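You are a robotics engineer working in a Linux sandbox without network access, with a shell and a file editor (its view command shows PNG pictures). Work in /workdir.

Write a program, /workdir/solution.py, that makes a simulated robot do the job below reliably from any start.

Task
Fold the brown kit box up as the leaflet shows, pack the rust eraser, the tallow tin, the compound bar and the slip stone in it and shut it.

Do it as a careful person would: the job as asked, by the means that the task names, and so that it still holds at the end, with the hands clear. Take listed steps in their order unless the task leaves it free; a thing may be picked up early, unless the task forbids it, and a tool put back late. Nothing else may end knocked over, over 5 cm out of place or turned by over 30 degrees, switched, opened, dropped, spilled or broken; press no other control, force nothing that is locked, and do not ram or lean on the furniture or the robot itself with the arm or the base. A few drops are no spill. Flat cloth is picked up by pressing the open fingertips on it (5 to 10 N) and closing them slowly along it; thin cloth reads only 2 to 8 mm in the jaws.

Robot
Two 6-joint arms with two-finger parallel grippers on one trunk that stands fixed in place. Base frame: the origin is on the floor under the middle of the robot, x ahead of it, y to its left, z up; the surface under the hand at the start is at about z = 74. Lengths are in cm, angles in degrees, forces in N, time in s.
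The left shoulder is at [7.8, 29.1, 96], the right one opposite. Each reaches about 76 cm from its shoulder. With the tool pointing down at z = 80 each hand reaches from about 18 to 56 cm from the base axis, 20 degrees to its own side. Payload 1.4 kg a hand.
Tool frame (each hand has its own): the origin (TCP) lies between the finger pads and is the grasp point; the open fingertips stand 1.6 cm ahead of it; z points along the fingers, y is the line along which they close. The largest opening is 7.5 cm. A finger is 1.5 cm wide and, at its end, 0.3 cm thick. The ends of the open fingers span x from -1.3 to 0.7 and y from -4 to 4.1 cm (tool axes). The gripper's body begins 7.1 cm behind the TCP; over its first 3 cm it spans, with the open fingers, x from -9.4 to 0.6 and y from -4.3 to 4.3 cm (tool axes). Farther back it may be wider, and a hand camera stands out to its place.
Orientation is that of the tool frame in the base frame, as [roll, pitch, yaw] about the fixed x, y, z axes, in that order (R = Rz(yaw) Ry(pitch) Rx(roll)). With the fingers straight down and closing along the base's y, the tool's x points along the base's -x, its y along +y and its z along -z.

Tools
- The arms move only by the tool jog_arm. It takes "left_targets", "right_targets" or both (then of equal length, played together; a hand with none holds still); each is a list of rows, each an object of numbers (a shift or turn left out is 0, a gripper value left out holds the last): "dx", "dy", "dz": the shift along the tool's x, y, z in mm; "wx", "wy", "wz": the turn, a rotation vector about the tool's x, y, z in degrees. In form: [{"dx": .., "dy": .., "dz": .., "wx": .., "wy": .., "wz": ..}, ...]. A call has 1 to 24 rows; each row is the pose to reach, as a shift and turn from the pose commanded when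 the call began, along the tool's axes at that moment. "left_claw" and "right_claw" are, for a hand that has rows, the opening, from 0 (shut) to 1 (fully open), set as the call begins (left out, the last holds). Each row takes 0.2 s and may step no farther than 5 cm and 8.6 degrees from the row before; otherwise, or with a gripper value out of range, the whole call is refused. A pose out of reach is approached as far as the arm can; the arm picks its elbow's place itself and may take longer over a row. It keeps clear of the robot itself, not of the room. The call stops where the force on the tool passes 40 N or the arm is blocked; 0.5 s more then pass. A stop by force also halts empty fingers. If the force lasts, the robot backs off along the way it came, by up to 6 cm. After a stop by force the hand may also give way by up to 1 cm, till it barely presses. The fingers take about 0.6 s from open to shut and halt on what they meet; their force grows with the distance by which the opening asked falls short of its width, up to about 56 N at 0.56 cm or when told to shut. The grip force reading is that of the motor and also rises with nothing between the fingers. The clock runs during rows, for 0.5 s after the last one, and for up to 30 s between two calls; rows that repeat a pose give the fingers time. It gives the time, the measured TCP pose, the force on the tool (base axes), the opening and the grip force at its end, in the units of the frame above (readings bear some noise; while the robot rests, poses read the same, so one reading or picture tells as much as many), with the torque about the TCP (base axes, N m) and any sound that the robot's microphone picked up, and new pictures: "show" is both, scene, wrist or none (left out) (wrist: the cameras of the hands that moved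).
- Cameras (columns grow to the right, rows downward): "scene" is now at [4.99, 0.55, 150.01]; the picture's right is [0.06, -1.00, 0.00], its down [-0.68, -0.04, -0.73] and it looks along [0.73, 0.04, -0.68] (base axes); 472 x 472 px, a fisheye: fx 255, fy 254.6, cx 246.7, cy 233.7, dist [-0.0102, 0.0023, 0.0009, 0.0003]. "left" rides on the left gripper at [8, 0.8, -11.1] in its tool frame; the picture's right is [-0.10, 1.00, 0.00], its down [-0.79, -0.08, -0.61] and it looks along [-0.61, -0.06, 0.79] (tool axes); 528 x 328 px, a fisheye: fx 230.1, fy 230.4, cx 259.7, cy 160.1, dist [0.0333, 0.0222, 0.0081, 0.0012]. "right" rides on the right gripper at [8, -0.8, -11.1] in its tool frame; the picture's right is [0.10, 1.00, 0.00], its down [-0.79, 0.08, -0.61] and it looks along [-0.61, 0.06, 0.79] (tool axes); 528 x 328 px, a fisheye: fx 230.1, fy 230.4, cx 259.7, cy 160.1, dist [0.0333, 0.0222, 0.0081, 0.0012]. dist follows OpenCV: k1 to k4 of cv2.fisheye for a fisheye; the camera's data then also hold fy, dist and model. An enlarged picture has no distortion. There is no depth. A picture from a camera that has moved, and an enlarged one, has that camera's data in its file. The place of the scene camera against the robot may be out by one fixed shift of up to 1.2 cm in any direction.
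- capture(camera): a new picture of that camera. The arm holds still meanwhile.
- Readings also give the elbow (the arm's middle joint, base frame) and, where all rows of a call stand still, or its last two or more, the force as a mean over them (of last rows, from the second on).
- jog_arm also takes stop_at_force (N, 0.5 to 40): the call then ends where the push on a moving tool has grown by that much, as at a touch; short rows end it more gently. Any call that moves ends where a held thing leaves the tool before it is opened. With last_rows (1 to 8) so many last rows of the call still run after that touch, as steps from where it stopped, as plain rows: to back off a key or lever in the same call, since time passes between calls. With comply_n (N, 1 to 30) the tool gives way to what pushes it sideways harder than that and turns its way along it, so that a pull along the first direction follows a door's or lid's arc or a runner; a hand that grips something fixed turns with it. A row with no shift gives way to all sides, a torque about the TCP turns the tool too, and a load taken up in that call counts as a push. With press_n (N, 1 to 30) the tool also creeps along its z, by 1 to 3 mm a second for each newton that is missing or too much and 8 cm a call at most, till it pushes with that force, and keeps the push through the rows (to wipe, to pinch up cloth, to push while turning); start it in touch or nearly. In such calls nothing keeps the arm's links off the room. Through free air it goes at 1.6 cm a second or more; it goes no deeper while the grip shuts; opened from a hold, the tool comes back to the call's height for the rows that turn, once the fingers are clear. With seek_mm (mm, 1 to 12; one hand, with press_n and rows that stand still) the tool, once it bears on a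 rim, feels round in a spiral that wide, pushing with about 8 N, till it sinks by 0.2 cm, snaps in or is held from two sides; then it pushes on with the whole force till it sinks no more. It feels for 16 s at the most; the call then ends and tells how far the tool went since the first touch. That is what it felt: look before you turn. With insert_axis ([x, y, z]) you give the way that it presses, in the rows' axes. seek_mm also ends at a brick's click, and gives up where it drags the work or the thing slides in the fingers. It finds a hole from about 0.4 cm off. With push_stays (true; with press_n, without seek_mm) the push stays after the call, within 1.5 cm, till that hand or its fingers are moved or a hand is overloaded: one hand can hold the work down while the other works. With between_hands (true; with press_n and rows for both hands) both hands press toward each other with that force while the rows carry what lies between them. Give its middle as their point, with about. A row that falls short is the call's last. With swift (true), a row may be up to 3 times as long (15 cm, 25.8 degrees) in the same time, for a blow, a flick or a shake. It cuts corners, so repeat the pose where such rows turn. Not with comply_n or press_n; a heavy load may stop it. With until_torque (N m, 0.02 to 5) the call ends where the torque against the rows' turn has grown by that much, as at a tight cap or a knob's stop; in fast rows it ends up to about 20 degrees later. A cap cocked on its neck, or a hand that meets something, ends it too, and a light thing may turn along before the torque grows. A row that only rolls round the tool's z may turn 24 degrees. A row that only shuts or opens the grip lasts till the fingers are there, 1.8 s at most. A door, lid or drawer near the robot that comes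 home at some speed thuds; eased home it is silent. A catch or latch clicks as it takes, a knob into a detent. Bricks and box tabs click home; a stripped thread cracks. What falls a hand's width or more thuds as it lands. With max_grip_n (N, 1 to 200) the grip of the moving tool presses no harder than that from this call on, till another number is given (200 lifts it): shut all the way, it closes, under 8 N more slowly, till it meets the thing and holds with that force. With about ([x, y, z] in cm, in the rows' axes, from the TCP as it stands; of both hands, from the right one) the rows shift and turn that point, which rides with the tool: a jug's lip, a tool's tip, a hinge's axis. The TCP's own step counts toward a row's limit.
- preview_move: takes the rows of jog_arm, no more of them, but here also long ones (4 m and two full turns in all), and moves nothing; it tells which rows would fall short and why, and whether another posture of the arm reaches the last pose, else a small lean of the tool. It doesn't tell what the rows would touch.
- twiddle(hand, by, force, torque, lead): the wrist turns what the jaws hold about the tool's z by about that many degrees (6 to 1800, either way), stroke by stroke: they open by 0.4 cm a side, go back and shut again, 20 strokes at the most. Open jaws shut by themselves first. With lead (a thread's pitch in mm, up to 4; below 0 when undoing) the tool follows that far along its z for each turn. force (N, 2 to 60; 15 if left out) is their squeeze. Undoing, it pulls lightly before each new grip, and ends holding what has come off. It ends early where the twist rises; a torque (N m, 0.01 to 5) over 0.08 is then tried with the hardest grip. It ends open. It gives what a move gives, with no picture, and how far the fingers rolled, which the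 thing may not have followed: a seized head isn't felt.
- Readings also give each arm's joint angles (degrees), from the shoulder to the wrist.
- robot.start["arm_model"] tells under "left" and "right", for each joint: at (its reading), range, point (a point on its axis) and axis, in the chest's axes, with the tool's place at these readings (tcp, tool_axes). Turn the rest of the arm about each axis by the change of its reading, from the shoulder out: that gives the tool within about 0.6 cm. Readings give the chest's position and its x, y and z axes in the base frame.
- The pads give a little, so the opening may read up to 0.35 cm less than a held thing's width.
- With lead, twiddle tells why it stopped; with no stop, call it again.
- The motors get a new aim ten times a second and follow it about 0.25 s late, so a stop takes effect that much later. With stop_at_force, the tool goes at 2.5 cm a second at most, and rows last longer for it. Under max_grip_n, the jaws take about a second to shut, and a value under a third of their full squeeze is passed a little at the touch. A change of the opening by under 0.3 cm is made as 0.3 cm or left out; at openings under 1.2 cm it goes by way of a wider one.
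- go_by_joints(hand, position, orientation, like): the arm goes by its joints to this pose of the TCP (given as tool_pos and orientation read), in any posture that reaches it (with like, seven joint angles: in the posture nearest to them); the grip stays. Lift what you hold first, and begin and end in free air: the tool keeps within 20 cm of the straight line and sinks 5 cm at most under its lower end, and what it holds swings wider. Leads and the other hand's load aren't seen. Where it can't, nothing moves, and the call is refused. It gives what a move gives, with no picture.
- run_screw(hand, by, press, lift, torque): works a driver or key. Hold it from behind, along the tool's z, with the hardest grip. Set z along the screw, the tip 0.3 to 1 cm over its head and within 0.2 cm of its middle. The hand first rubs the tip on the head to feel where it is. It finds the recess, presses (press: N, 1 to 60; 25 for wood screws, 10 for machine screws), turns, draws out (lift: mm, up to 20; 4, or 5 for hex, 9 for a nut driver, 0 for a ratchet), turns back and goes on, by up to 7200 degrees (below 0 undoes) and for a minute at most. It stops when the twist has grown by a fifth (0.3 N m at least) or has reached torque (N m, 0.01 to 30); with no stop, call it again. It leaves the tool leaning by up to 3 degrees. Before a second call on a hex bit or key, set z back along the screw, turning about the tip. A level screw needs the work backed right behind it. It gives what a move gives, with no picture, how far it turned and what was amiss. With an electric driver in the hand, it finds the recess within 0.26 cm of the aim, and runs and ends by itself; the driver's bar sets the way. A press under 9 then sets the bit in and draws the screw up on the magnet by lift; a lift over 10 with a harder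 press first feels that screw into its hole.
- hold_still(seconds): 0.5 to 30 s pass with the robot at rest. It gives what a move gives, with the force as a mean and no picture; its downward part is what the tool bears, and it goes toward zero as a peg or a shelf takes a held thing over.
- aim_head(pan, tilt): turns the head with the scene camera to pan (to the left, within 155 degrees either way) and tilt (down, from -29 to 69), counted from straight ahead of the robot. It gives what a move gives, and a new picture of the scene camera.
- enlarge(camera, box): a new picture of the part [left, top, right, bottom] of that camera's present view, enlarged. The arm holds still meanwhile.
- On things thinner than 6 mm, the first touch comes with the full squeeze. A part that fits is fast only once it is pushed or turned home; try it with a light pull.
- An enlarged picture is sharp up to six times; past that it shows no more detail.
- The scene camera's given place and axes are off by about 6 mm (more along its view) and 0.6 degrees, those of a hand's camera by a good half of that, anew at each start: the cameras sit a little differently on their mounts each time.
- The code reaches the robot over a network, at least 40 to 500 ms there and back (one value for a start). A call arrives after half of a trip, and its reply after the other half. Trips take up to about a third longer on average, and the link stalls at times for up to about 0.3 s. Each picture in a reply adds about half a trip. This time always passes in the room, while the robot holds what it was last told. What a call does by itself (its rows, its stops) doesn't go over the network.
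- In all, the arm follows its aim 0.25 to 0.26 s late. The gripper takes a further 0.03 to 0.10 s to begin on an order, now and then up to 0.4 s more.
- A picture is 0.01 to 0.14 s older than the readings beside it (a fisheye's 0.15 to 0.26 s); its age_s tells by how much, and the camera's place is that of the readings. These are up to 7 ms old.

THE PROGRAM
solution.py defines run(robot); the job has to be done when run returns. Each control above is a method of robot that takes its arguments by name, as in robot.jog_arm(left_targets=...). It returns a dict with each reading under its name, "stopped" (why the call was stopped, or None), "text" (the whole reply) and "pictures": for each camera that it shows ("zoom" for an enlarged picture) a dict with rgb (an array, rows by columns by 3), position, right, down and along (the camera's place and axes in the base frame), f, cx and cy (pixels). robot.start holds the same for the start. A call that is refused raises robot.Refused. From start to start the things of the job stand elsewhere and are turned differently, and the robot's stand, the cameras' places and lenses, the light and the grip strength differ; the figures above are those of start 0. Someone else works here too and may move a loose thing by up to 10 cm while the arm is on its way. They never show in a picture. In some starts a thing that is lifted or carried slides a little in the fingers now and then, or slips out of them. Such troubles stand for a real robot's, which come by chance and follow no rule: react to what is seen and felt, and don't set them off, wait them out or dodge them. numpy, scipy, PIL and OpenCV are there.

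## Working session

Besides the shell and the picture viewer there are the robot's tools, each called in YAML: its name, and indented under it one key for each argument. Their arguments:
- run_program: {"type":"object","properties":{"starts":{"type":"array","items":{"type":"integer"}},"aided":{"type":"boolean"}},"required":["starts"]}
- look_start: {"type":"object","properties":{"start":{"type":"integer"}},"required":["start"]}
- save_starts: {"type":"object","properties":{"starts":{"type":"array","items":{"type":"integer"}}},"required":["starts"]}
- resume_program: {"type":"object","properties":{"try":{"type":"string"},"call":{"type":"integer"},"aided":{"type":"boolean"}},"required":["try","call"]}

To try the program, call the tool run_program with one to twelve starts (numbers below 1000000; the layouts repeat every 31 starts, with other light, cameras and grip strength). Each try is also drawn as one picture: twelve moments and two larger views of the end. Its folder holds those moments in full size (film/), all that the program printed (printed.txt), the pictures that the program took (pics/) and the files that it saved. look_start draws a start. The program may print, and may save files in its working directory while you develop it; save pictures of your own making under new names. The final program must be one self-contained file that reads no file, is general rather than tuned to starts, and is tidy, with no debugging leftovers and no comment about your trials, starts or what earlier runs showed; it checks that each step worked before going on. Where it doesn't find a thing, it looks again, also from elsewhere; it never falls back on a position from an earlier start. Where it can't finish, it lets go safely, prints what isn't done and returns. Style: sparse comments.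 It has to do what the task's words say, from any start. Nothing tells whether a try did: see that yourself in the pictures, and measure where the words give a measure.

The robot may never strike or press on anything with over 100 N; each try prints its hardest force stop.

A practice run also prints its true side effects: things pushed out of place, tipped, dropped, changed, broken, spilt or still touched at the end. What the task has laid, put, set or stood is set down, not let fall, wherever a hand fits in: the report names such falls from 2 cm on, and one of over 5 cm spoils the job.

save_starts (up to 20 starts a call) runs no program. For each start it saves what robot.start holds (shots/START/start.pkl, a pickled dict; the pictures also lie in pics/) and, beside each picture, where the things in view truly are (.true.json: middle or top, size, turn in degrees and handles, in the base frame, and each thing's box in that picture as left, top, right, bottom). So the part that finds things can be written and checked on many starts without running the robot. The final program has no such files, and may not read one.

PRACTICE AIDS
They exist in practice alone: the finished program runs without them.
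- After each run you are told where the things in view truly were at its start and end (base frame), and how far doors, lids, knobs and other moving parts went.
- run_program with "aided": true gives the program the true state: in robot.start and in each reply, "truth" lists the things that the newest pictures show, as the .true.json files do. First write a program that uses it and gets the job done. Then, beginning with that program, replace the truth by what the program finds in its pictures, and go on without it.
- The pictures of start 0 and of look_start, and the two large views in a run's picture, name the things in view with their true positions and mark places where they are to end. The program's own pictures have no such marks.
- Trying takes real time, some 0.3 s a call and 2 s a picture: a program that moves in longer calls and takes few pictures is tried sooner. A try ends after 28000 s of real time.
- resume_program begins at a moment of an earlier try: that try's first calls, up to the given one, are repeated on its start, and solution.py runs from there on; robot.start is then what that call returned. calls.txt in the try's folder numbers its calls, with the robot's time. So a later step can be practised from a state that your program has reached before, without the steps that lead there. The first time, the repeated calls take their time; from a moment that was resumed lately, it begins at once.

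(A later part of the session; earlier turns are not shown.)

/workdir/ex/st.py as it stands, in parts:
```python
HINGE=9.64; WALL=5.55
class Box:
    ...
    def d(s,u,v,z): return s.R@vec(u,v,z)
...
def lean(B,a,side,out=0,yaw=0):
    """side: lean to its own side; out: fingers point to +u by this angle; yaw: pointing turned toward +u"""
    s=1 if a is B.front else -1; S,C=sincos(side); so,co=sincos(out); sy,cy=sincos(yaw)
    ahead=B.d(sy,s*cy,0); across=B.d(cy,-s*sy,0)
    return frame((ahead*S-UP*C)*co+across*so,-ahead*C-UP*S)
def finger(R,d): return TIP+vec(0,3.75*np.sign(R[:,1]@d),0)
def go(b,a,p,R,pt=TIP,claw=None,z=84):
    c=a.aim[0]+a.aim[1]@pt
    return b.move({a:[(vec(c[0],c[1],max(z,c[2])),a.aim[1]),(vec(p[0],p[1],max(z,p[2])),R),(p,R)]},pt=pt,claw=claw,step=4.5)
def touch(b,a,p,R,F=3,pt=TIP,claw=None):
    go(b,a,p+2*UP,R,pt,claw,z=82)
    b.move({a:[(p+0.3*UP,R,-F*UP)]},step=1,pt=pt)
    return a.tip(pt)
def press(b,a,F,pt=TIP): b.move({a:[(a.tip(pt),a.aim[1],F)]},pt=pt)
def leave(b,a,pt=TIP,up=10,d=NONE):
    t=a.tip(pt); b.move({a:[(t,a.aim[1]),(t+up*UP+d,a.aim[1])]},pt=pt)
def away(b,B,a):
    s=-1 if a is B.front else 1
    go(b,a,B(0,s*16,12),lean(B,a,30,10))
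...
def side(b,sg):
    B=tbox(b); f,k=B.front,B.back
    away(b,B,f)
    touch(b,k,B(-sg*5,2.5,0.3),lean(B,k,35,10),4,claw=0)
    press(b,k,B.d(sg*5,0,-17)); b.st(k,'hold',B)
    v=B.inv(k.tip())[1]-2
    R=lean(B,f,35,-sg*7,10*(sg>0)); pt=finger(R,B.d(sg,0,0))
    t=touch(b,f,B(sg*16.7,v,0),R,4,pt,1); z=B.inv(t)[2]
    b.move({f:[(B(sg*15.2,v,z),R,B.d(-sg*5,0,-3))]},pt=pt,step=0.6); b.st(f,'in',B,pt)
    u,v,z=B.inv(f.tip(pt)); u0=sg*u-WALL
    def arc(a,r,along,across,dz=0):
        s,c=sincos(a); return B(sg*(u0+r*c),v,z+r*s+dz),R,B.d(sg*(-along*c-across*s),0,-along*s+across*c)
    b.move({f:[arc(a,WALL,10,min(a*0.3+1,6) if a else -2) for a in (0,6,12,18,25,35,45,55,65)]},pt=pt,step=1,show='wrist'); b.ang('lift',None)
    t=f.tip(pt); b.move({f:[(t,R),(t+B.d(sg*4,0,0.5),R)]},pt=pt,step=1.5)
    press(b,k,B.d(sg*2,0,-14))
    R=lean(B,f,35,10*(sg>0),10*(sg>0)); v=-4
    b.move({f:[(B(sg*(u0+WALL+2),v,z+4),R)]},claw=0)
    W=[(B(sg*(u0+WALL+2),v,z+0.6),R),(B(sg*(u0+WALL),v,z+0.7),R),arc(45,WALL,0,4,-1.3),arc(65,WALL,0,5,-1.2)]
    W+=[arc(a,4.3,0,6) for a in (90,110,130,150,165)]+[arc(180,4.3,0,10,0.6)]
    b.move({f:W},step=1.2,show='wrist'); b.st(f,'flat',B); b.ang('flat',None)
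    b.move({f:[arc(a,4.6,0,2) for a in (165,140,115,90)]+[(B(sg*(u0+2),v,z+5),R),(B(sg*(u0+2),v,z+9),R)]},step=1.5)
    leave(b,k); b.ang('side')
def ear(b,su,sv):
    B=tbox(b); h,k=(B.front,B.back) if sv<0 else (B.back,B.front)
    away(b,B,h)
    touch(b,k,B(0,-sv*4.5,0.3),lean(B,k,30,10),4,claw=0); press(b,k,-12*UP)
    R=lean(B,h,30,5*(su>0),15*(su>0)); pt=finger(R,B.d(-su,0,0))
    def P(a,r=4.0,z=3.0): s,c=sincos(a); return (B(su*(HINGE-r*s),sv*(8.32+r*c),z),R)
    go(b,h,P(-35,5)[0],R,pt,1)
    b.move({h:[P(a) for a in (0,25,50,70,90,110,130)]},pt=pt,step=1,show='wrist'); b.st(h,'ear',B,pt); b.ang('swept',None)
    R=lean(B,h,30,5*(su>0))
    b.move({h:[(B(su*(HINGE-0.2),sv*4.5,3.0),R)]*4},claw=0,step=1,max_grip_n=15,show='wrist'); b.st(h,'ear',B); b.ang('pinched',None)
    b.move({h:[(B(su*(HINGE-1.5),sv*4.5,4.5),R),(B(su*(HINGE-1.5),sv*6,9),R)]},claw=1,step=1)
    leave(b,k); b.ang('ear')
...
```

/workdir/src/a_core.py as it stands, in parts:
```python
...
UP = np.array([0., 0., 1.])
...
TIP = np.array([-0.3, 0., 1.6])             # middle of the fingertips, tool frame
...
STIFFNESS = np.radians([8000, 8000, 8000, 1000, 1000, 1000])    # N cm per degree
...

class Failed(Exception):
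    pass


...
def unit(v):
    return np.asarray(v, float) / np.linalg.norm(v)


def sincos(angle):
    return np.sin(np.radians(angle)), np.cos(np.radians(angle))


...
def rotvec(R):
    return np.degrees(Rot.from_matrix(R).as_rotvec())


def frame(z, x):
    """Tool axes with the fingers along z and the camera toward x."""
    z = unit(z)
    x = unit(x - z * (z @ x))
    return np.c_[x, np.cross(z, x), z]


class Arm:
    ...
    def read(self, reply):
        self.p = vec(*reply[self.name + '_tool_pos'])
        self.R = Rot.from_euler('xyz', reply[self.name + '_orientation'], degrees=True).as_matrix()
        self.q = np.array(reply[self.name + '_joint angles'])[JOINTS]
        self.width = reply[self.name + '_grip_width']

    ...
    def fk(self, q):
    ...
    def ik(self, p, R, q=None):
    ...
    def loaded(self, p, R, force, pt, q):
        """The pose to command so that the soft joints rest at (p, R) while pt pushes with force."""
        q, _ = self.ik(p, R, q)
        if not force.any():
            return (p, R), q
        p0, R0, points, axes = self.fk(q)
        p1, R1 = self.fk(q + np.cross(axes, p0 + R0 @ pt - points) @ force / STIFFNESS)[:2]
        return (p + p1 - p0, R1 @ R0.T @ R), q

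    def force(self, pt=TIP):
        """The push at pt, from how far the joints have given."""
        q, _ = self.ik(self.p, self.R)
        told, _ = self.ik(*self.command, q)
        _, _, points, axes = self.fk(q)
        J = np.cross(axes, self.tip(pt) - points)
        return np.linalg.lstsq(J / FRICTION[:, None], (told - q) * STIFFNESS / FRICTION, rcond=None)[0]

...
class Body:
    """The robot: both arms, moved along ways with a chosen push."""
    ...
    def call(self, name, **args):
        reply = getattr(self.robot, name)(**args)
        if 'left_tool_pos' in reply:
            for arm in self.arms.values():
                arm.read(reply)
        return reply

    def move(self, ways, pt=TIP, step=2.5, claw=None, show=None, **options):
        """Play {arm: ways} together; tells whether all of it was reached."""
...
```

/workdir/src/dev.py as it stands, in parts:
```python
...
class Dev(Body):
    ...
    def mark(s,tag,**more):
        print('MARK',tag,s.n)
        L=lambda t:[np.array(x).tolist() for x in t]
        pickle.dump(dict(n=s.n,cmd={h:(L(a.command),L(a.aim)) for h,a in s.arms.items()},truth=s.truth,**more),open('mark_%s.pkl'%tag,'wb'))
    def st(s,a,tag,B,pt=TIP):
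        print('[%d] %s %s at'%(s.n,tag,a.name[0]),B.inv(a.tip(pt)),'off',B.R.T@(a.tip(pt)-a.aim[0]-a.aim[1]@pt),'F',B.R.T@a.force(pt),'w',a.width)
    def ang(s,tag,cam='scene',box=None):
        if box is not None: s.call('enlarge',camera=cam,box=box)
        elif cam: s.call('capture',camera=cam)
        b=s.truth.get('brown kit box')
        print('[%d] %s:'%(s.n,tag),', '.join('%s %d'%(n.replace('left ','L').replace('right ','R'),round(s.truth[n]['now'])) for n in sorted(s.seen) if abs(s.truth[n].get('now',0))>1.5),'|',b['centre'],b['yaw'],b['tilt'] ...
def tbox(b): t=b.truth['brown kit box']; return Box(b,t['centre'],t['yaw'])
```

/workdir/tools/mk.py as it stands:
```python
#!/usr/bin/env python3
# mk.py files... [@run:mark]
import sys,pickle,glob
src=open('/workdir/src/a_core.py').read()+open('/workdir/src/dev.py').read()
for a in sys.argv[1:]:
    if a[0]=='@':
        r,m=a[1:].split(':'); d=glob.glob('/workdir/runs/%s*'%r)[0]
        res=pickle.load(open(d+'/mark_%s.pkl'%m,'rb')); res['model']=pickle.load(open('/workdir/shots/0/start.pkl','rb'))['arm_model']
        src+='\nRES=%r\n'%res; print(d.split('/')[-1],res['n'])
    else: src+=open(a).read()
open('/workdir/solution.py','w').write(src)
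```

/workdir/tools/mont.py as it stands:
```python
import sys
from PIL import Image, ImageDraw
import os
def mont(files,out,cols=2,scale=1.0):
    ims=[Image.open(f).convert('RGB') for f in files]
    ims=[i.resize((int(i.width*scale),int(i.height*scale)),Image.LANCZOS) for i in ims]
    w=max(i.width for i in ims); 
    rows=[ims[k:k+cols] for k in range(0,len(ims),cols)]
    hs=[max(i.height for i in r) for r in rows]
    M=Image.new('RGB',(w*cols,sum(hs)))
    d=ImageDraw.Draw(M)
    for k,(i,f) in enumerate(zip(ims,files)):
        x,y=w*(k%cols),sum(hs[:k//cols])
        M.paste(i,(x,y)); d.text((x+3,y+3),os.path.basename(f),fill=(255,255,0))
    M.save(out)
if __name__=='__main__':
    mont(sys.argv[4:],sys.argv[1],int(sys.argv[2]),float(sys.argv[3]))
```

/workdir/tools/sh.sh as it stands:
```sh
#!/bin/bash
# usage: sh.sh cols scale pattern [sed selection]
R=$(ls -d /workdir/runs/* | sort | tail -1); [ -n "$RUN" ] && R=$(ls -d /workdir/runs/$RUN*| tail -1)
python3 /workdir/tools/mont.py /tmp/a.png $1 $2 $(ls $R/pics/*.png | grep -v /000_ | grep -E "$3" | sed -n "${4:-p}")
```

run_program:
  starts: [1]
  aided: true

```text
start 1: the program ran to its end; ended at 104 s after 47 calls; force stops 0; side effects: none; picture: runs/020_start1/film.png
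truly, at the start (base frame, cm): brown kit box middle [43.0, -5.8, 74.1], turned 5.0 degrees; rust eraser middle [28.8, 29.8, 75.0], turned -16.0 degrees; brown kit box inside top [43.0, -5.7, 74.3], turned 5.0 degrees; tallow tin middle [32.6, -39.8, 75.0], turned 162.0 degrees; compound bar middle [45.7, 39.8, 75.0], turned -84.0 degrees; slip stone middle [56.1, -33.9, 74.9], turned 162.0 degrees; brown kit box left front ear middle [31.7, -18.2, 74.1], turned to -0.0 degrees (shut 90.0, open 0.0); brown kit box left side middle [30.7, -7.0, 74.1], turned to 0.0 degrees (shut 90.0, open 0.0); brown kit box left back ear middle [29.6, 4.2, 74.1], turned to 0.0 degrees (shut 90.0, open 0.0); brown kit box left lid wing middle [29.6, 15.7, 74.1], turned to 0.0 degrees (shut 90.0, open 0.0); brown kit box front wall middle [44.1, -17.2, 74.1], turned to -0.0 degrees (shut 90.0, open 0.0); brown kit box wall top middle [44.4, -20.3, 74.1], turned to -0.0 degrees (shut 90.0, open 0.0); brown kit box inner wall middle [44.7, -23.3, 74.1], turned to -0.0 degrees (shut 90.0, open 0.0); brown kit box back wall middle [41.9, 5.5, 74.1], turned to -0.0 degrees (shut 90.0, open 0.0); brown kit box lid middle [40.9, 16.4, 74.1], turned to 0.0 degrees (shut 90.0, open 0.0); brown kit box lid flap middle [39.9, 26.8, 74.1], turned to 0.0 degrees (shut 90.0, open 0.0)
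truly, at the end (base frame, cm): brown kit box middle [43.7, -7.2, 74.2], turned 7.0 degrees; rust eraser middle [28.7, 29.8, 75.0], turned -16.0 degrees; brown kit box inside top [43.7, -7.1, 74.3], turned 7.0 degrees; tallow tin middle [32.6, -39.8, 75.0], turned 162.0 degrees; compound bar middle [45.7, 39.8, 75.0], turned -84.0 degrees; slip stone middle [56.1, -33.9, 74.9], turned 162.0 degrees; brown kit box right front ear middle [52.5, -15.3, 77.5], turned to 73.2 degrees (shut 90.0, open 0.0); brown kit box right side middle [54.0, -5.9, 76.8], turned to 74.6 degrees (shut 90.0, open 0.0); brown kit box back wall middle [42.2, 4.1, 74.2], turned to 0.0 degrees (shut 90.0, open 0.0); brown kit box front wall middle [45.2, -18.6, 74.2], turned to -0.0 degrees (shut 90.0, open 0.0); brown kit box wall top middle [45.6, -21.6, 74.2], turned to 1.0 degrees (shut 90.0, open 0.0); brown kit box left back ear middle [29.9, 2.3, 74.2], turned to 0.4 degrees (shut 90.0, open 0.0); brown kit box right back ear middle [52.6, 5.3, 76.8], turned to -1.1 degrees (shut 90.0, open 0.0); brown kit box inner wall middle [46.0, -24.6, 74.2], turned to 0.1 degrees (shut 90.0, open 0.0); brown kit box left side middle [31.4, -8.8, 74.2], turned to 0.1 degrees (shut 90.0, open 0.0); brown kit box lid middle [40.8, 14.9, 74.2], turned to -0.0 degrees (shut 90.0, open 0.0)
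truly, parts that move: brown kit box left front ear turns from 90 (shut) to 0 (open) degrees: -0 at the start, -0 to 0.1 on the way, 0.1 at the end; brown kit box left side turns from 90 (shut) to 0 (open) degrees: 0 at the start, 0 to 0.2 on the way, 0.1 at the end; brown kit box left back ear turns from 90 (shut) to 0 (open) degrees: 0 at the start, 0 to 0.4 on the way, 0.4 at the end; brown kit box left lid wing turns from 90 (shut) to 0 (open) degrees: 0 at the start, 0 to 0.2 on the way, 0.2 at the end; brown kit box front wall turns from 90 (shut) to 0 (open) degrees: -0 at the start, -0 to 0.5 on the way, -0 at the end; brown kit box wall top turns from 90 (shut) to 0 (open) degrees: -0 at the start, -0 to 1 on the way, 1 at the end; brown kit box inner wall turns from 90 (shut) to 0 (open) degrees: -0 at the start, -0 to 0.1 on the way, 0.1 at the end; brown kit box back wall turns from 90 (shut) to 0 (open) degrees: -0 at the start, -0 to 0.1 on the way, 0 at the end
[5] drag r at [ -0.8 -11.7   0.7] off [0.2 0.  0.1] F [-3.1 -0.8 -4.7] w 0.0
[5] drag l at [-0.9 12.   0.4] off [-0.  -0.1  0. ] F [-2.7 -1.6 -5. ] w 0.0
[7] dragged:  | [41.0, -6.8, 74.2] 3.0 0
MARK drag 7
[11] hold l at [-5.2  3.6  0.7] off [ 0.1  0.4 -0.2] F [  4.6  -0.3 -16.8] w 0.0
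[14] in r at [15.1  1.3  0.9] off [-0.1 -0.3 -0. ] F [-4.5  0.5 -3.2] w 7.49
[15] lift: Rside 20 | [40.7, -7.0, 74.1] 1.0 0
[19] flat r at [ 7.5 -4.   2.6] off [ 2.3 -0.   1.1] F [-2.   0.1 -9.8] w 0.0
[19] flat: Rback ear -5, Rfront ear -5, Rside 137 | [40.7, -7.0, 74.1] 1.0 0
[22] side: Rside 75 | [40.7, -7.1, 74.1] 1.0 0
MARK far 22
  [26] stopped in row 4 (left hand): the arm was blocked (hand on something outside); the command
[26] hold l at [4.5 2.7 1.1] off [0. 0. 0.] F [0. 0. 0.] w 0.0
[29] in r at [-15.4   0.    0.8] off [-0.2 -0.6  0. ] F [ 5.3  3.7 -8.4] w 7.49
[30] lift: Rside 75 | [43.7, -7.2, 74.1] 7.0 0
  [32] stopped in row 4 (left hand): the arm was blocked (hand on something outside); the command
[34] flat r at [-5.6 -4.9  0.8] off [-0.1 -0.9 -0.5] F [-0.4  1.3 -8.4] w 0.0
[34] flat: Rside 75 | [43.7, -7.3, 74.1] 7.0 0
[37] side: Rside 75 | [43.7, -7.3, 74.1] 7.0 0
MARK sides 37
[43] ear r at [ 7.  -6.6  2.8] off [ 0.4 -0.9 -0.2] F [-0.1  1.3  0.5] w 7.45
[43] swept: Rfront ear 123, Rside 84 | [43.7, -7.2, 74.1] 7.0 0
[44] ear r at [ 9.5 -4.8  2.7] off [ 0.  -0.3 -0.3] F [0.3 0.4 1.1] w 4.46
[44] pinched: Rfront ear 137, Rside 74 | [43.7, -7.2, 74.1] 7.0 0
[47] ear: Rfront ear 73, Rside 75 | [43.7, -7.2, 74.2] 7.0 0
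MARK ear1 47
```

```bash
cd /workdir; cat > tools/off.py <<'E'
import pickle
exec(open('/workdir/src/a_core.py').read())
np.set_printoptions(precision=1,suppress=True,linewidth=200)
class _R: start=pickle.load(open('/workdir/shots/1/start.pkl','rb'))
b=Body(_R()); L,Rr=b.arms['left'],b.arms['right']
def defl(a,tip,R,F,pt=TIP,tag=''):
    p=tip-R@pt; q,e=a.ik(p,R); (pc,Rc),_=a.loaded(p,R,F,pt,q); qc,_=a.ik(pc,Rc,q)
    print(tag,'e%.1f'%e,'q',q.round(0),'dq',(qc-q),'dp',pc-p,'%.1f'%np.linalg.norm(pc-p),'rot %.0f'%np.linalg.norm(rotvec(R.T@Rc)))
E
python3 - <<'E'
exec(open('/workdir/tools/off.py').read()); exec(open('/workdir/ex/st.py').read())
B=Box(b,(40.7,-7),1)
defl(L,B(-5,3.6,.5),lean(B,L,35,10),B.d(5,0,-17),tag='ok')
defl(L,B(-5,3.6,.5),lean(B,L,35,10),B.d(2,0,-14),tag='ok')
defl(L,B(4.5,3,.5),lean(B,L,35,10),B.d(-5,0,-17),tag='blocked')
defl(L,B(4.5,3,.5),lean(B,L,35,10),B.d(-2,0,-14),tag='blocked')
R=lean(B,Rr,35,-7,10)
defl(Rr,B(15,1,0),R,B.d(-10,0,-2),finger(R,B.d(1,0,0)),tag='ok')
defl(Rr,B(12,1,5),R,B.d(-9.7,0,-6.5),finger(R,B.d(1,0,0)),tag='ok')
B=Box(b,(31.2,.9),0)
defl(L,B(-2,0,.3),frame(B.d(0.3,-0.7,-1),B.d(-0.2,1,0)),B.d(0,0,-20),tag='ok(e7)')
R=frame(B.d(-0.1,0.15,-1),B.d(0,-1,0))
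defl(Rr,B(13.5,0,3.7),R,B.d(-12,0,-2),finger(R,B.d(1,0,0)),tag='ok(e9)')
B=Box(b,(43,-5.8),5)
defl(L,B(0,2,.3),frame(B.d(0.2,-0.6,-1),B.d(-1,0,0)),B.d(0,0,-15),tag='ok(e8)')
B=Box(b,(40.7,-7),1)
for s,o in ((35,0),(35,-10),(25,0),(15,0),(15,-10)): defl(L,B(4.5,3,.5),lean(B,L,s,o),B.d(-5,0,-17),tag='%d %d'%(s,o))
E
```

```text
ok e0.0 q [ 45.  36. 119.  -8.  75. -36.] dq [-1.2  4.7  2.2  6.4  6.1 -0.6] dp [-2.4  6.2 -4.9] 8.3 rot 15
ok e0.0 q [ 45.  36. 119.  -8.  75. -36.] dq [-0.5  4.1  2.3  7.2  3.3  0. ] dp [-3.5  5.3 -4.6] 7.9 rot 14
blocked e0.0 q [ 37.  48.  95.   6.  70. -43.] dq [ 1.2  6.7  4.8 15.6 -0.7  1.7] dp [-11.    6.9  -7.8] 15.2 rot 28
blocked e0.0 q [ 37.  48.  95.   6.  70. -43.] dq [ 0.5  5.2  3.5 10.6  1.   0.9] dp [-7.3  5.3 -6.6] 11.2 rot 20
ok e0.0 q [ 20.  62.  64.  42.  56. -59.] dq [ 1.7  2.3  2.7 14.2 -3.4  2.8] dp [-8.9 -0.8 -2. ] 9.1 rot 21
ok e0.0 q [ 21.  50.  75.  42.  56. -58.] dq [ 1.6  3.4  3.6 15.4 -2.2  3.2] dp [-9.8 -1.9 -3. ] 10.4 rot 24
ok(e7) e0.0 q [ 49.  26. 141. -23.  80. -29.] dq [-0.   5.   3.4 14.   1.3  0.7] dp [-6.6  8.2 -5.1] 11.7 rot 23
ok(e9) e0.0 q [ 41.  58.  60.  61.  80. -48.] dq [ 2.7  1.9  2.4 13.7 -8.8  2.9] dp [-8.8 -1.7 -0.4] 9.0 rot 21
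ok(e8) e0.0 q [33. 48. 97.  7. 73. 45.] dq [-0.   5.1  3.   7.4  6.2 -1.8] dp [-4.8  5.3 -6.4] 9.6 rot 16
35 0 e0.0 q [ 34.  53.  82.  22.  62. -49.] dq [ 1.2  6.6  4.5 12.4  1.8  1.2] dp [-9.4  6.  -7.2] 13.3 rot 24
35 -10 e0.0 q [ 33.  62.  65.  42.  55. -56.] dq [1.2 6.6 4.2 8.4 4.1 0.6] dp [-7.4  5.  -6.8] 11.2 rot 20
25 0 e0.0 q [ 37.  57.  71.  36.  71. -49.] dq [ 1.2  6.7  4.4 10.1 -0.5  1.2] dp [-8.6  5.2 -6.6] 12.0 rot 22
15 0 e0.0 q [ 40.  64.  56.  50.  79. -48.] dq [ 1.2  6.6  4.1  7.3 -3.   1.2] dp [-7.5  3.9 -6.4] 10.6 rot 19
15 -10 e0.1 q [ 38.  85.  14.  79.  72. -52.] dq [ 1.2  8.4  0.   5.9 -0.9  0.5] dp [-5.5  2.7 -6.3] 8.7 rot 14
```

```bash
cd /workdir; ls runs/020_start1/pics | grep png | tr '\n' ' '; tools/sh.sh 3 0.9 'right|scene' '2,9p'
```

```text
000_left.png 000_right.png 000_scene.png 002_scene.png 008_scene.png 018_right.png 023_right.png 028_scene.png 038_right.png 044_right.png 049_scene.png 056_right.png 058_right.png 062_scene.png 
```

View /tmp/a.png

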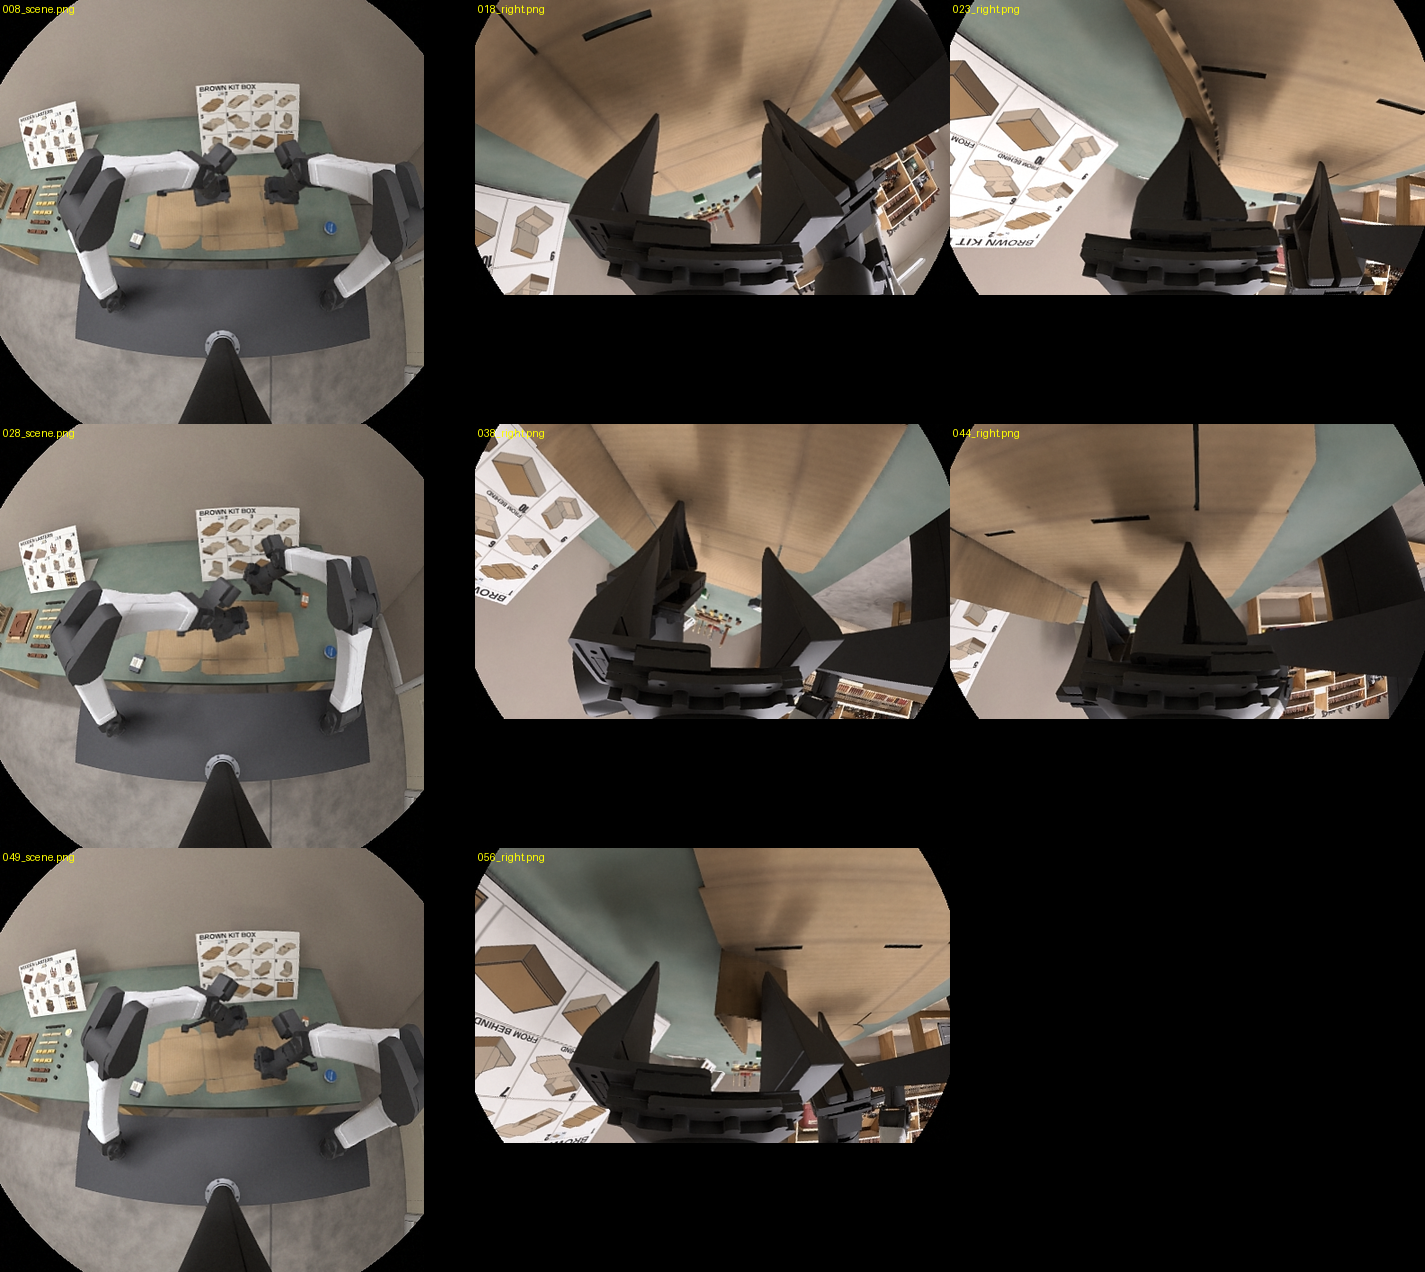

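```bash
cd /workdir; cat > ex/e12.py <<'E'
def run(robot):
    b=Dev(robot); B=tbox(b); f,k=B.front,B.back
    def trial(p,R,D,top):
        t=touch(b,k,p,R,4,claw=0)
        for F in range(8,top+1,2):
            ok=b.move({k:[(t,R,D*F)]})
            if not ok: break
            q,_=k.ik(k.p,k.R); qc,_=k.ik(*k.command,q); last=(F,qc-q,np.linalg.norm(k.command[0]-k.p),np.linalg.norm(rotvec(k.R.T@k.command[1])),b.reply['left_wrist_force'])
        print(ok,last); leave(b,k,up=6)
    away(b,B,f)
    trial(B(4.5,3,.3),lean(B,k,35,10),B.d(-0.3,0,-1),24)
    trial(B(4.5,3,.3),lean(B,k,20,0),B.d(0.2,0,-1),26)
    trial(B(-8,8,.3),lean(B,k,35,10),B.d(-0.3,0,-1),26)
    touch(b,k,B(-5,3,.3),lean(B,k,35,10),4); press(b,k,B.d(2,0,-12))
    R=lean(B,f,35,10,10); v=-4; z=0.8; u0=9.6
    def arc(a,r,along,across,dz=0):
        s,c=sincos(a); return B(u0+r*c,v,z+r*s+dz),R,B.d(-along*c-across*s,0,-along*s+across*c)
    go(b,f,B(13.5,v,4.5),R)
    for wait,F in ((0,8),(20,8),(0,14),(10,14)):
        b.move({f:[arc(a,4.3,0,5) for a in (90,110,130)]+[arc(135,4.3,0,F)]},step=1.2,show='wrist'); b.ang('flat',None)
        if wait: b.call('hold_still',seconds=wait)
        b.move({f:[arc(a,4.6,0,2) for a in (115,90)]+[(B(13.5,v,4.5),R)]},step=1.5,show='wrist'); b.ang('rel',None)
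    b.call('hold_still',seconds=30); b.ang('later','right')
E
tools/mk.py ex/st.py ex/e12.py @020:far
```

```text
020_start1 22
```

resume_program:
  try: "020_start1"
  call: 22
  aided: true

```text
start 1: the program ran to its end; ended at 180 s after 45 calls; force stops 0; side effects: care box is still touched; picture: runs/021_start1/film.png
truly, at the start (base frame, cm): brown kit box middle [43.0, -5.8, 74.1], turned 5.0 degrees; rust eraser middle [28.8, 29.8, 75.0], turned -16.0 degrees; brown kit box inside top [43.0, -5.7, 74.3], turned 5.0 degrees; tallow tin middle [32.6, -39.8, 75.0], turned 162.0 degrees; compound bar middle [45.7, 39.8, 75.0], turned -84.0 degrees; slip stone middle [56.1, -33.9, 74.9], turned 162.0 degrees; brown kit box left front ear middle [31.7, -18.2, 74.1], turned to -0.0 degrees (shut 90.0, open 0.0); brown kit box left side middle [30.7, -7.0, 74.1], turned to 0.0 degrees (shut 90.0, open 0.0); brown kit box left back ear middle [29.6, 4.2, 74.1], turned to 0.0 degrees (shut 90.0, open 0.0); brown kit box left lid wing middle [29.6, 15.7, 74.1], turned to 0.0 degrees (shut 90.0, open 0.0); brown kit box front wall middle [44.1, -17.2, 74.1], turned to -0.0 degrees (shut 90.0, open 0.0); brown kit box wall top middle [44.4, -20.3, 74.1], turned to -0.0 degrees (shut 90.0, open 0.0); brown kit box inner wall middle [44.7, -23.3, 74.1], turned to -0.0 degrees (shut 90.0, open 0.0); brown kit box back wall middle [41.9, 5.5, 74.1], turned to -0.0 degrees (shut 90.0, open 0.0); brown kit box lid middle [40.9, 16.4, 74.1], turned to 0.0 degrees (shut 90.0, open 0.0); brown kit box lid flap middle [39.9, 26.8, 74.1], turned to 0.0 degrees (shut 90.0, open 0.0)
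truly, at the end (base frame, cm): brown kit box middle [30.7, -5.2, 74.1], turned -18.0 degrees; rust eraser middle [28.7, 29.8, 75.0], turned -16.0 degrees; brown kit box inside top [30.7, -5.0, 74.3], turned -18.0 degrees; tallow tin middle [32.6, -39.8, 75.0], turned 162.0 degrees; compound bar middle [45.7, 39.8, 75.0], turned -84.0 degrees; slip stone middle [56.1, -33.9, 74.9], turned 162.0 degrees; brown kit box back wall middle [34.3, 5.6, 74.1], turned to 0.0 degrees (shut 90.0, open 0.0); brown kit box right side middle [40.2, -8.4, 76.9], turned to 83.1 degrees (shut 90.0, open 0.0); brown kit box right back ear middle [43.7, 2.3, 76.9], turned to 0.1 degrees (shut 90.0, open 0.0); brown kit box left side middle [18.9, -1.3, 74.2], turned to 0.2 degrees (shut 90.0, open 0.0); brown kit box front wall middle [27.1, -16.0, 74.1], turned to -0.0 degrees (shut 90.0, open 0.0); brown kit box left back ear middle [22.5, 9.4, 74.2], turned to 0.1 degrees (shut 90.0, open 0.0); brown kit box right front ear middle [36.6, -19.0, 76.9], turned to -0.0 degrees (shut 90.0, open 0.0); brown kit box lid middle [37.7, 16.0, 74.1], turned to -0.0 degrees (shut 90.0, open 0.0); brown kit box wall top middle [26.1, -19.0, 74.2], turned to 0.3 degrees (shut 90.0, open 0.0); brown kit box right lid wing middle [48.6, 12.7, 74.2], turned to 0.0 degrees (shut 90.0, open 0.0)
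truly, parts that move: brown kit box left front ear turns from 90 (shut) to 0 (open) degrees: -0 at the start, -0 to -0 on the way, 0 at the end; brown kit box left side turns from 90 (shut) to 0 (open) degrees: 0 at the start, 0 to 0.2 on the way, 0.2 at the end; brown kit box left back ear turns from 90 (shut) to 0 (open) degrees: 0 at the start, 0 to 0.1 on the way, 0.1 at the end; brown kit box left lid wing turns from 90 (shut) to 0 (open) degrees: 0 at the start, 0 to 0.2 on the way, 0.2 at the end; brown kit box front wall turns from 90 (shut) to 0 (open) degrees: -0 at the start, -0 to 0.5 on the way, -0 at the end; brown kit box wall top turns from 90 (shut) to 0 (open) degrees: -0 at the start, -0 to 0.5 on the way, 0.3 at the end; brown kit box inner wall turns from 90 (shut) to 0 (open) degrees: -0 at the start, -0 to -0 on the way, -0 at the end; brown kit box back wall turns from 90 (shut) to 0 (open) degrees: -0 at the start, -0 to 0.1 on the way, 0 at the end
  [29] stopped in row 1 (left hand): the arm was blocked (hand on something outside); the command
False (12, array([ 0.5,  4.7,  2.8, 11. , -0.3,  1.1]), np.float64(10.31602575872822), np.float64(18.88456525668948), [2.5, 0.1, 11.9])
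True (26, array([-1.3,  8.3,  3. , -0.5,  4.9, -1.3]), np.float64(9.598347656404448), np.float64(11.673380192790288), [-4.7, -1.9, 25.4])
  [50] stopped in row 1 (left hand): the arm was blocked (hand on something outside); the command
False (14, array([ 0.5,  4.8,  3.3,  8.6, -0.8,  1.2]), np.float64(9.178769319733503), np.float64(17.092776781260778), [4.8, -0.9, 11.6])
[56] flat: Rback ear -6, Rfront ear -6, Rside 138 | [40.1, -6.9, 74.1] 1.0 0
[57] rel: Rside 78 | [40.1, -6.9, 74.1] 1.0 0
[58] flat: Rback ear -6, Rfront ear -6, Rside 138 | [40.0, -6.9, 74.1] 1.0 0
[60] rel: Rside 83 | [40.0, -6.9, 74.1] 0.0 0
  [61] stopped in row 11 (right hand): the arm was blocked; the commanded pose is now the measure
[61] flat: Rside 118 | [39.8, -6.9, 74.1] 0.0 0
[62] rel: Rside 83 | [36.9, -6.5, 74.1] -6.0 0
[63] flat: Rside 93 | [31.0, -5.3, 74.1] -18.0 0
[65] rel: Rside 83 | [30.7, -5.2, 74.1] -18.0 0
[67] later: Rside 83 | [30.7, -5.2, 74.1] -18.0 0
```

```bash
cd /workdir; python3 - <<'E'
exec(open('/workdir/tools/off.py').read()); exec(open('/workdir/ex/st.py').read())
B=Box(b,(40,-7),0)
def dp(a,tip,R,F,pt=TIP):
    p=tip-R@pt; q,e=a.ik(p,R); (pc,Rc),_=a.loaded(p,R,F,pt,q); return np.linalg.norm(pc-p)+100*(e>.1)+100*(q[2]<25)
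for u in (1,4):
 for s in (20,30,40):
  for o in (-10,0,10):
   for y in (0,):
    R=lean(B,L,s,o,y); best=(0,)
    for ax in np.arange(-.5,.3,.1):
     for ay in np.arange(-.5,.3,.1):
      if np.hypot(ax,ay)>.5: continue
      D=B.d(ax,ay,-1); F=min(26,15*9.3/dp(L,B(u,3,.5),R,D*15))
      cap=F*(np.sqrt(max(0,.55**2-ay**2))-ax); best=max(best,(round(cap,1),round(F),round(ax,1),round(ay,1)))
    print(u,s,o,y,*best)
E
```

```text
1 20 -10 0 16.0 18 -0.4 -0.2
1 20 0 0 13.5 15 -0.4 -0.2
1 20 10 0 11.8 13 -0.4 -0.2
1 30 -10 0 14.3 16 -0.4 -0.2
1 30 0 0 12.0 13 -0.4 -0.2
1 30 10 0 10.5 12 -0.4 -0.2
1 40 -10 0 13.0 14 -0.4 -0.2
1 40 0 0 10.9 13 -0.4 -0.3
1 40 10 0 9.6 11 -0.4 -0.2
4 20 -10 0 15.3 17 -0.4 -0.2
4 20 0 0 12.9 14 -0.4 -0.2
4 20 10 0 11.2 12 -0.4 -0.2
4 30 -10 0 13.8 15 -0.4 -0.2
4 30 0 0 11.6 13 -0.4 -0.2
4 30 10 0 10.1 11 -0.4 -0.2
4 40 -10 0 12.6 14 -0.4 -0.2
4 40 0 0 10.6 12 -0.4 -0.2
4 40 10 0 9.3 10 -0.4 -0.2
```

```bash
cd /workdir; python3 - <<'E'
s=open('src/a_core.py').read()
old=s[s.index("        p1, R1 = self.fk(q + np.cross"):s.index("    def force(self")]
new='''        give = np.cross(axes, p0 + R0 @ pt - points) @ force / STIFFNESS
        lead = np.linalg.norm(self.fk(q + give)[0] - p0)
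        p1, R1 = self.fk(q + give * min(1, MAX_LEAD / lead))[:2]
        return (p + p1 - p0, R1 @ R0.T @ R), q

'''
s=s.replace(old,new).replace("\n\nclass Failed","MAX_LEAD = 9.3                              # farther ahead of the hand, a command counts as blocked\n\n\nclass Failed",1)
s=s.replace("    return np.asarray(v, float) / np.linalg.norm(v)","    return np.asarray(v, float) / max(np.linalg.norm(v), 1e-9)")
open('src/a_core.py','w').write(s)
s=open('ex/st.py').read()
s=s.replace("""    touch(b,k,B(-sg*5,2.5,0.3),lean(B,k,35,10),4,claw=0)
    press(b,k,B.d(sg*5,0,-17))""","""    touch(b,k,B(-sg*4,3,0.3),lean(B,k,32,10 if sg>0 else -7),4,claw=0)
    press(b,k,B.d(5,0,-18) if sg>0 else B.d(-4.5,-1,-15))""")
s=s.replace("(0,6,12,18,25,35,45,55,65)","(0,6,12,18,25,35,45,52)").replace("press(b,k,B.d(sg*2,0,-14))","press(b,k,B.d(sg*2,0,-12))")
s=s.replace("for a in (90,110,130,150,165)]+[arc(180,4.3,0,10,0.6)]","for a in (90,110,130)]+[arc(140,4.3,0,7.5)]")
s=s.replace("b.ang('flat',None)\n","b.ang('flat',None); b.call('hold_still',seconds=8)\n").replace("for a in (165,140,115,90)]+[(B(sg*(u0+2),v,z+5),R),(B(sg*(u0+2),v,z+9),R)]","for a in (135,115,90)]+[(B(sg*(u0+2.5),v,z+5),R),(B(sg*(u0+2.5),v,z+9),R)]")
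s=s.replace("b.ang('pinched',None)\n","b.ang('pinched',None); b.call('hold_still',seconds=8)\n")
s=s.replace("(B(su*(HINGE-0.2),sv*4.5,3.0),R)]*4","(B(su*(HINGE-1.2),sv*5,3.0),R)]*4").replace("[(B(su*(HINGE-1.5),sv*4.5,4.5),R),(B(su*(HINGE-1.5),sv*6,9),R)]","[(B(su*(HINGE-1.5),sv*5,3.5),R),(B(su*(HINGE-2),sv*7,5.5),R),(B(su*(HINGE-2),sv*8,9),R)]")
s=s.replace("lean(B,k,30,10),4,claw=0); press(b,k,-12*UP)","lean(B,k,28,0),4,claw=0); press(b,k,-10*UP)")
open('ex/st.py','w').write(s)
E
cat > ex/e11.py <<'E'
def run(robot):
    b=Dev(robot)
    side(b,-1); b.mark('sides')
    ear(b,-1,-1); ear(b,1,-1); b.mark('ear2'); ear(b,1,1); ear(b,-1,1); b.mark('ears')
E
tools/mk.py ex/st.py ex/e11.py @020:far; tools/dry.py 40.7 -7 0
```

```text
020_start1 22
   ! 29 side:266 run:309 [('arms', 1.2, 'qc', 'body', 'finger', 2.0)]
   ! 30 side:270 run:309 [('arms', -0.1, 'qc', 'body', 'finger', 1.0)]
   ! 31 side:271 run:309 [('arms', 0.8, 'qc', 'body', 'finger', 1.0)]
MARK sides 37
   ! 46 ear:290 run:310 [('arms', 1.5, 'q', 'body', 'finger', 0.0)]
   ! 56 ear:290 run:310 [('arms', 1.2, 'q', 'body', 'finger', 0.0)]
MARK ear2 57
   ! 66 ear:290 run:310 [('arms', 1.2, 'q', 'finger', 'body', 0.0)]
   ! 76 ear:290 run:310 [('arms', 1.5, 'q', 'finger', 'body', 0.0)]
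MARK ears 77
```

resume_program:
  try: "020_start1"
  call: 22
  aided: true

```text
start 1: the program ran to its end; ended at 211 s after 60 calls; force stops 1, the hardest at 40 N; side effects: none; picture: runs/022_start1/film.png
truly, at the start (base frame, cm): brown kit box middle [43.0, -5.8, 74.1], turned 5.0 degrees; rust eraser middle [28.8, 29.8, 75.0], turned -16.0 degrees; brown kit box inside top [43.0, -5.7, 74.3], turned 5.0 degrees; tallow tin middle [32.6, -39.8, 75.0], turned 162.0 degrees; compound bar middle [45.7, 39.8, 75.0], turned -84.0 degrees; slip stone middle [56.1, -33.9, 74.9], turned 162.0 degrees; brown kit box left front ear middle [31.7, -18.2, 74.1], turned to -0.0 degrees (shut 90.0, open 0.0); brown kit box left side middle [30.7, -7.0, 74.1], turned to 0.0 degrees (shut 90.0, open 0.0); brown kit box left back ear middle [29.6, 4.2, 74.1], turned to 0.0 degrees (shut 90.0, open 0.0); brown kit box left lid wing middle [29.6, 15.7, 74.1], turned to 0.0 degrees (shut 90.0, open 0.0); brown kit box front wall middle [44.1, -17.2, 74.1], turned to -0.0 degrees (shut 90.0, open 0.0); brown kit box wall top middle [44.4, -20.3, 74.1], turned to -0.0 degrees (shut 90.0, open 0.0); brown kit box inner wall middle [44.7, -23.3, 74.1], turned to -0.0 degrees (shut 90.0, open 0.0); brown kit box back wall middle [41.9, 5.5, 74.1], turned to -0.0 degrees (shut 90.0, open 0.0); brown kit box lid middle [40.9, 16.4, 74.1], turned to 0.0 degrees (shut 90.0, open 0.0); brown kit box lid flap middle [39.9, 26.8, 74.1], turned to 0.0 degrees (shut 90.0, open 0.0)
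truly, at the end (base frame, cm): brown kit box middle [37.4, -3.6, 74.1], turned -5.0 degrees; rust eraser middle [28.6, 30.2, 75.0], turned -13.0 degrees; brown kit box inside top [37.4, -3.4, 74.3], turned -5.0 degrees; tallow tin middle [32.6, -39.8, 75.0], turned 162.0 degrees; slip stone middle [56.1, -33.9, 74.9], turned 162.0 degrees; brown kit box front wall middle [36.4, -15.0, 74.2], turned to 0.0 degrees (shut 90.0, open 0.0); brown kit box wall top middle [36.1, -18.0, 74.2], turned to 0.3 degrees (shut 90.0, open 0.0); brown kit box back wall middle [38.4, 7.8, 74.2], turned to 0.1 degrees (shut 90.0, open 0.0); brown kit box right front ear middle [46.7, -15.7, 76.8], turned to 1.3 degrees (shut 90.0, open 0.0); brown kit box left back ear middle [26.0, 8.7, 74.2], turned to 0.2 degrees (shut 90.0, open 0.0); brown kit box inner wall middle [35.9, -21.1, 74.2], turned to -0.0 degrees (shut 90.0, open 0.0); brown kit box right side middle [47.7, -4.5, 76.8], turned to 75.1 degrees (shut 90.0, open 0.0); brown kit box left side middle [25.0, -2.5, 74.2], turned to 0.0 degrees (shut 90.0, open 0.0); brown kit box left front ear middle [24.1, -13.7, 74.2], turned to 0.1 degrees (shut 90.0, open 0.0); brown kit box right back ear middle [48.7, 6.7, 76.8], turned to -1.1 degrees (shut 90.0, open 0.0); brown kit box lid middle [39.3, 18.7, 74.2], turned to -0.1 degrees (shut 90.0, open 0.0)
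truly, parts that move: brown kit box left front ear turns from 90 (shut) to 0 (open) degrees: -0 at the start, -0 to 0.1 on the way, 0.1 at the end; brown kit box left side turns from 90 (shut) to 0 (open) degrees: 0 at the start, 0 to 0.2 on the way, 0 at the end; brown kit box left back ear turns from 90 (shut) to 0 (open) degrees: 0 at the start, 0 to 0.3 on the way, 0.2 at the end; brown kit box left lid wing turns from 90 (shut) to 0 (open) degrees: 0 at the start, 0 to 0.1 on the way, 0.1 at the end; brown kit box front wall turns from 90 (shut) to 0 (open) degrees: -0 at the start, -0 to 0.2 on the way, 0 at the end; brown kit box wall top turns from 90 (shut) to 0 (open) degrees: -0 at the start, -0 to 0.4 on the way, 0.3 at the end; brown kit box inner wall turns from 90 (shut) to 0 (open) degrees: -0 at the start, -0 to -0 on the way, -0 at the end; brown kit box back wall turns from 90 (shut) to 0 (open) degrees: -0 at the start, -0 to 0.1 on the way, 0.1 at the end
[26] hold l at [3.  3.3 0.7] off [-0.6 -0.  -0.3] F [ -3.7  -0.8 -13.2] w 0.0
  [28] stopped in row 2 (right hand): the force on the tool passed its limit at 40 N (the reading
[29] in r at [-15.5   0.5   0.8] off [-0.3 -0.8 -0.1] F [ 5.3  3.3 -7. ] w 7.49
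[30] lift: Rside 75 | [43.6, -7.2, 74.2] 7.0 0
[34] flat r at [-3.9 -4.7  3.4] off [ 2.7 -0.7 -0.2] F [ 0.  -0.  -0.3] w 0.0
[34] flat: Rside 75 | [43.6, -7.2, 74.1] 7.0 0
[38] side: Rside 75 | [43.6, -7.2, 74.1] 7.0 0
MARK sides 38
[44] ear r at [-6.6 -5.8  2.8] off [-0.1 -0.1 -0.2] F [-0.2 -0.2  0.8] w 7.45
[44] swept: Rside 75 | [43.6, -7.2, 74.1] 7.0 0
[45] ear r at [-8.4 -5.1  3. ] off [ 0.  -0.1  0. ] F [-0.   0.3 -0.7] w 5.04
[45] pinched: Rside 75 | [43.6, -7.2, 74.1] 7.0 0
[49] ear: Rside 75 | [43.6, -7.2, 74.1] 7.0 0
[55] ear r at [ 6.7 -6.   3.1] off [ 0.1 -0.2  0.1] F [-0.2  0.4 -0.7] w 7.45
[55] swept: Rside 75 | [38.7, -3.4, 74.2] -2.0 0
[56] ear r at [ 8.7 -5.2  3.3] off [ 0.2 -0.2  0.3] F [ 0.   0.5 -1.1] w 5.04
[56] pinched: Rside 75 | [38.4, -3.4, 74.2] -3.0 0
[60] ear: Rside 75 | [37.4, -3.6, 74.2] -5.0 0
MARK ear2 60
[66] ear l at [11.2  3.7  9.5] off [ 4.6 -2.   6.5] F [ -0.2  -2.7 -16.5] w 7.45
[66] swept: Rside 75 | [37.4, -3.6, 74.1] -5.0 0
[67] ear l at [13.2  3.2 10. ] off [ 4.8 -1.8  7. ] F [  1.6  -3.3 -17.1] w 5.04
[67] pinched: Rside 75 | [37.4, -3.6, 74.1] -5.0 0
[71] ear: Rside 75 | [37.4, -3.6, 74.1] -5.0 0
[77] ear l at [-1.8  3.5  6.6] off [ 4.8 -2.3  3.6] F [-5.4  2.6 -5.5] w 7.45
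[77] swept: Rside 75 | [37.4, -3.6, 74.1] -5.0 0
[78] ear l at [-3.6  2.5  6.4] off [ 4.9 -2.5  3.4] F [-4.8  1.6 -8.5] w 5.08
[78] pinched: Rside 75 | [37.4, -3.6, 74.1] -5.0 0
[82] ear: Rside 75 | [37.4, -3.6, 74.1] -5.0 0
MARK ears 82
```

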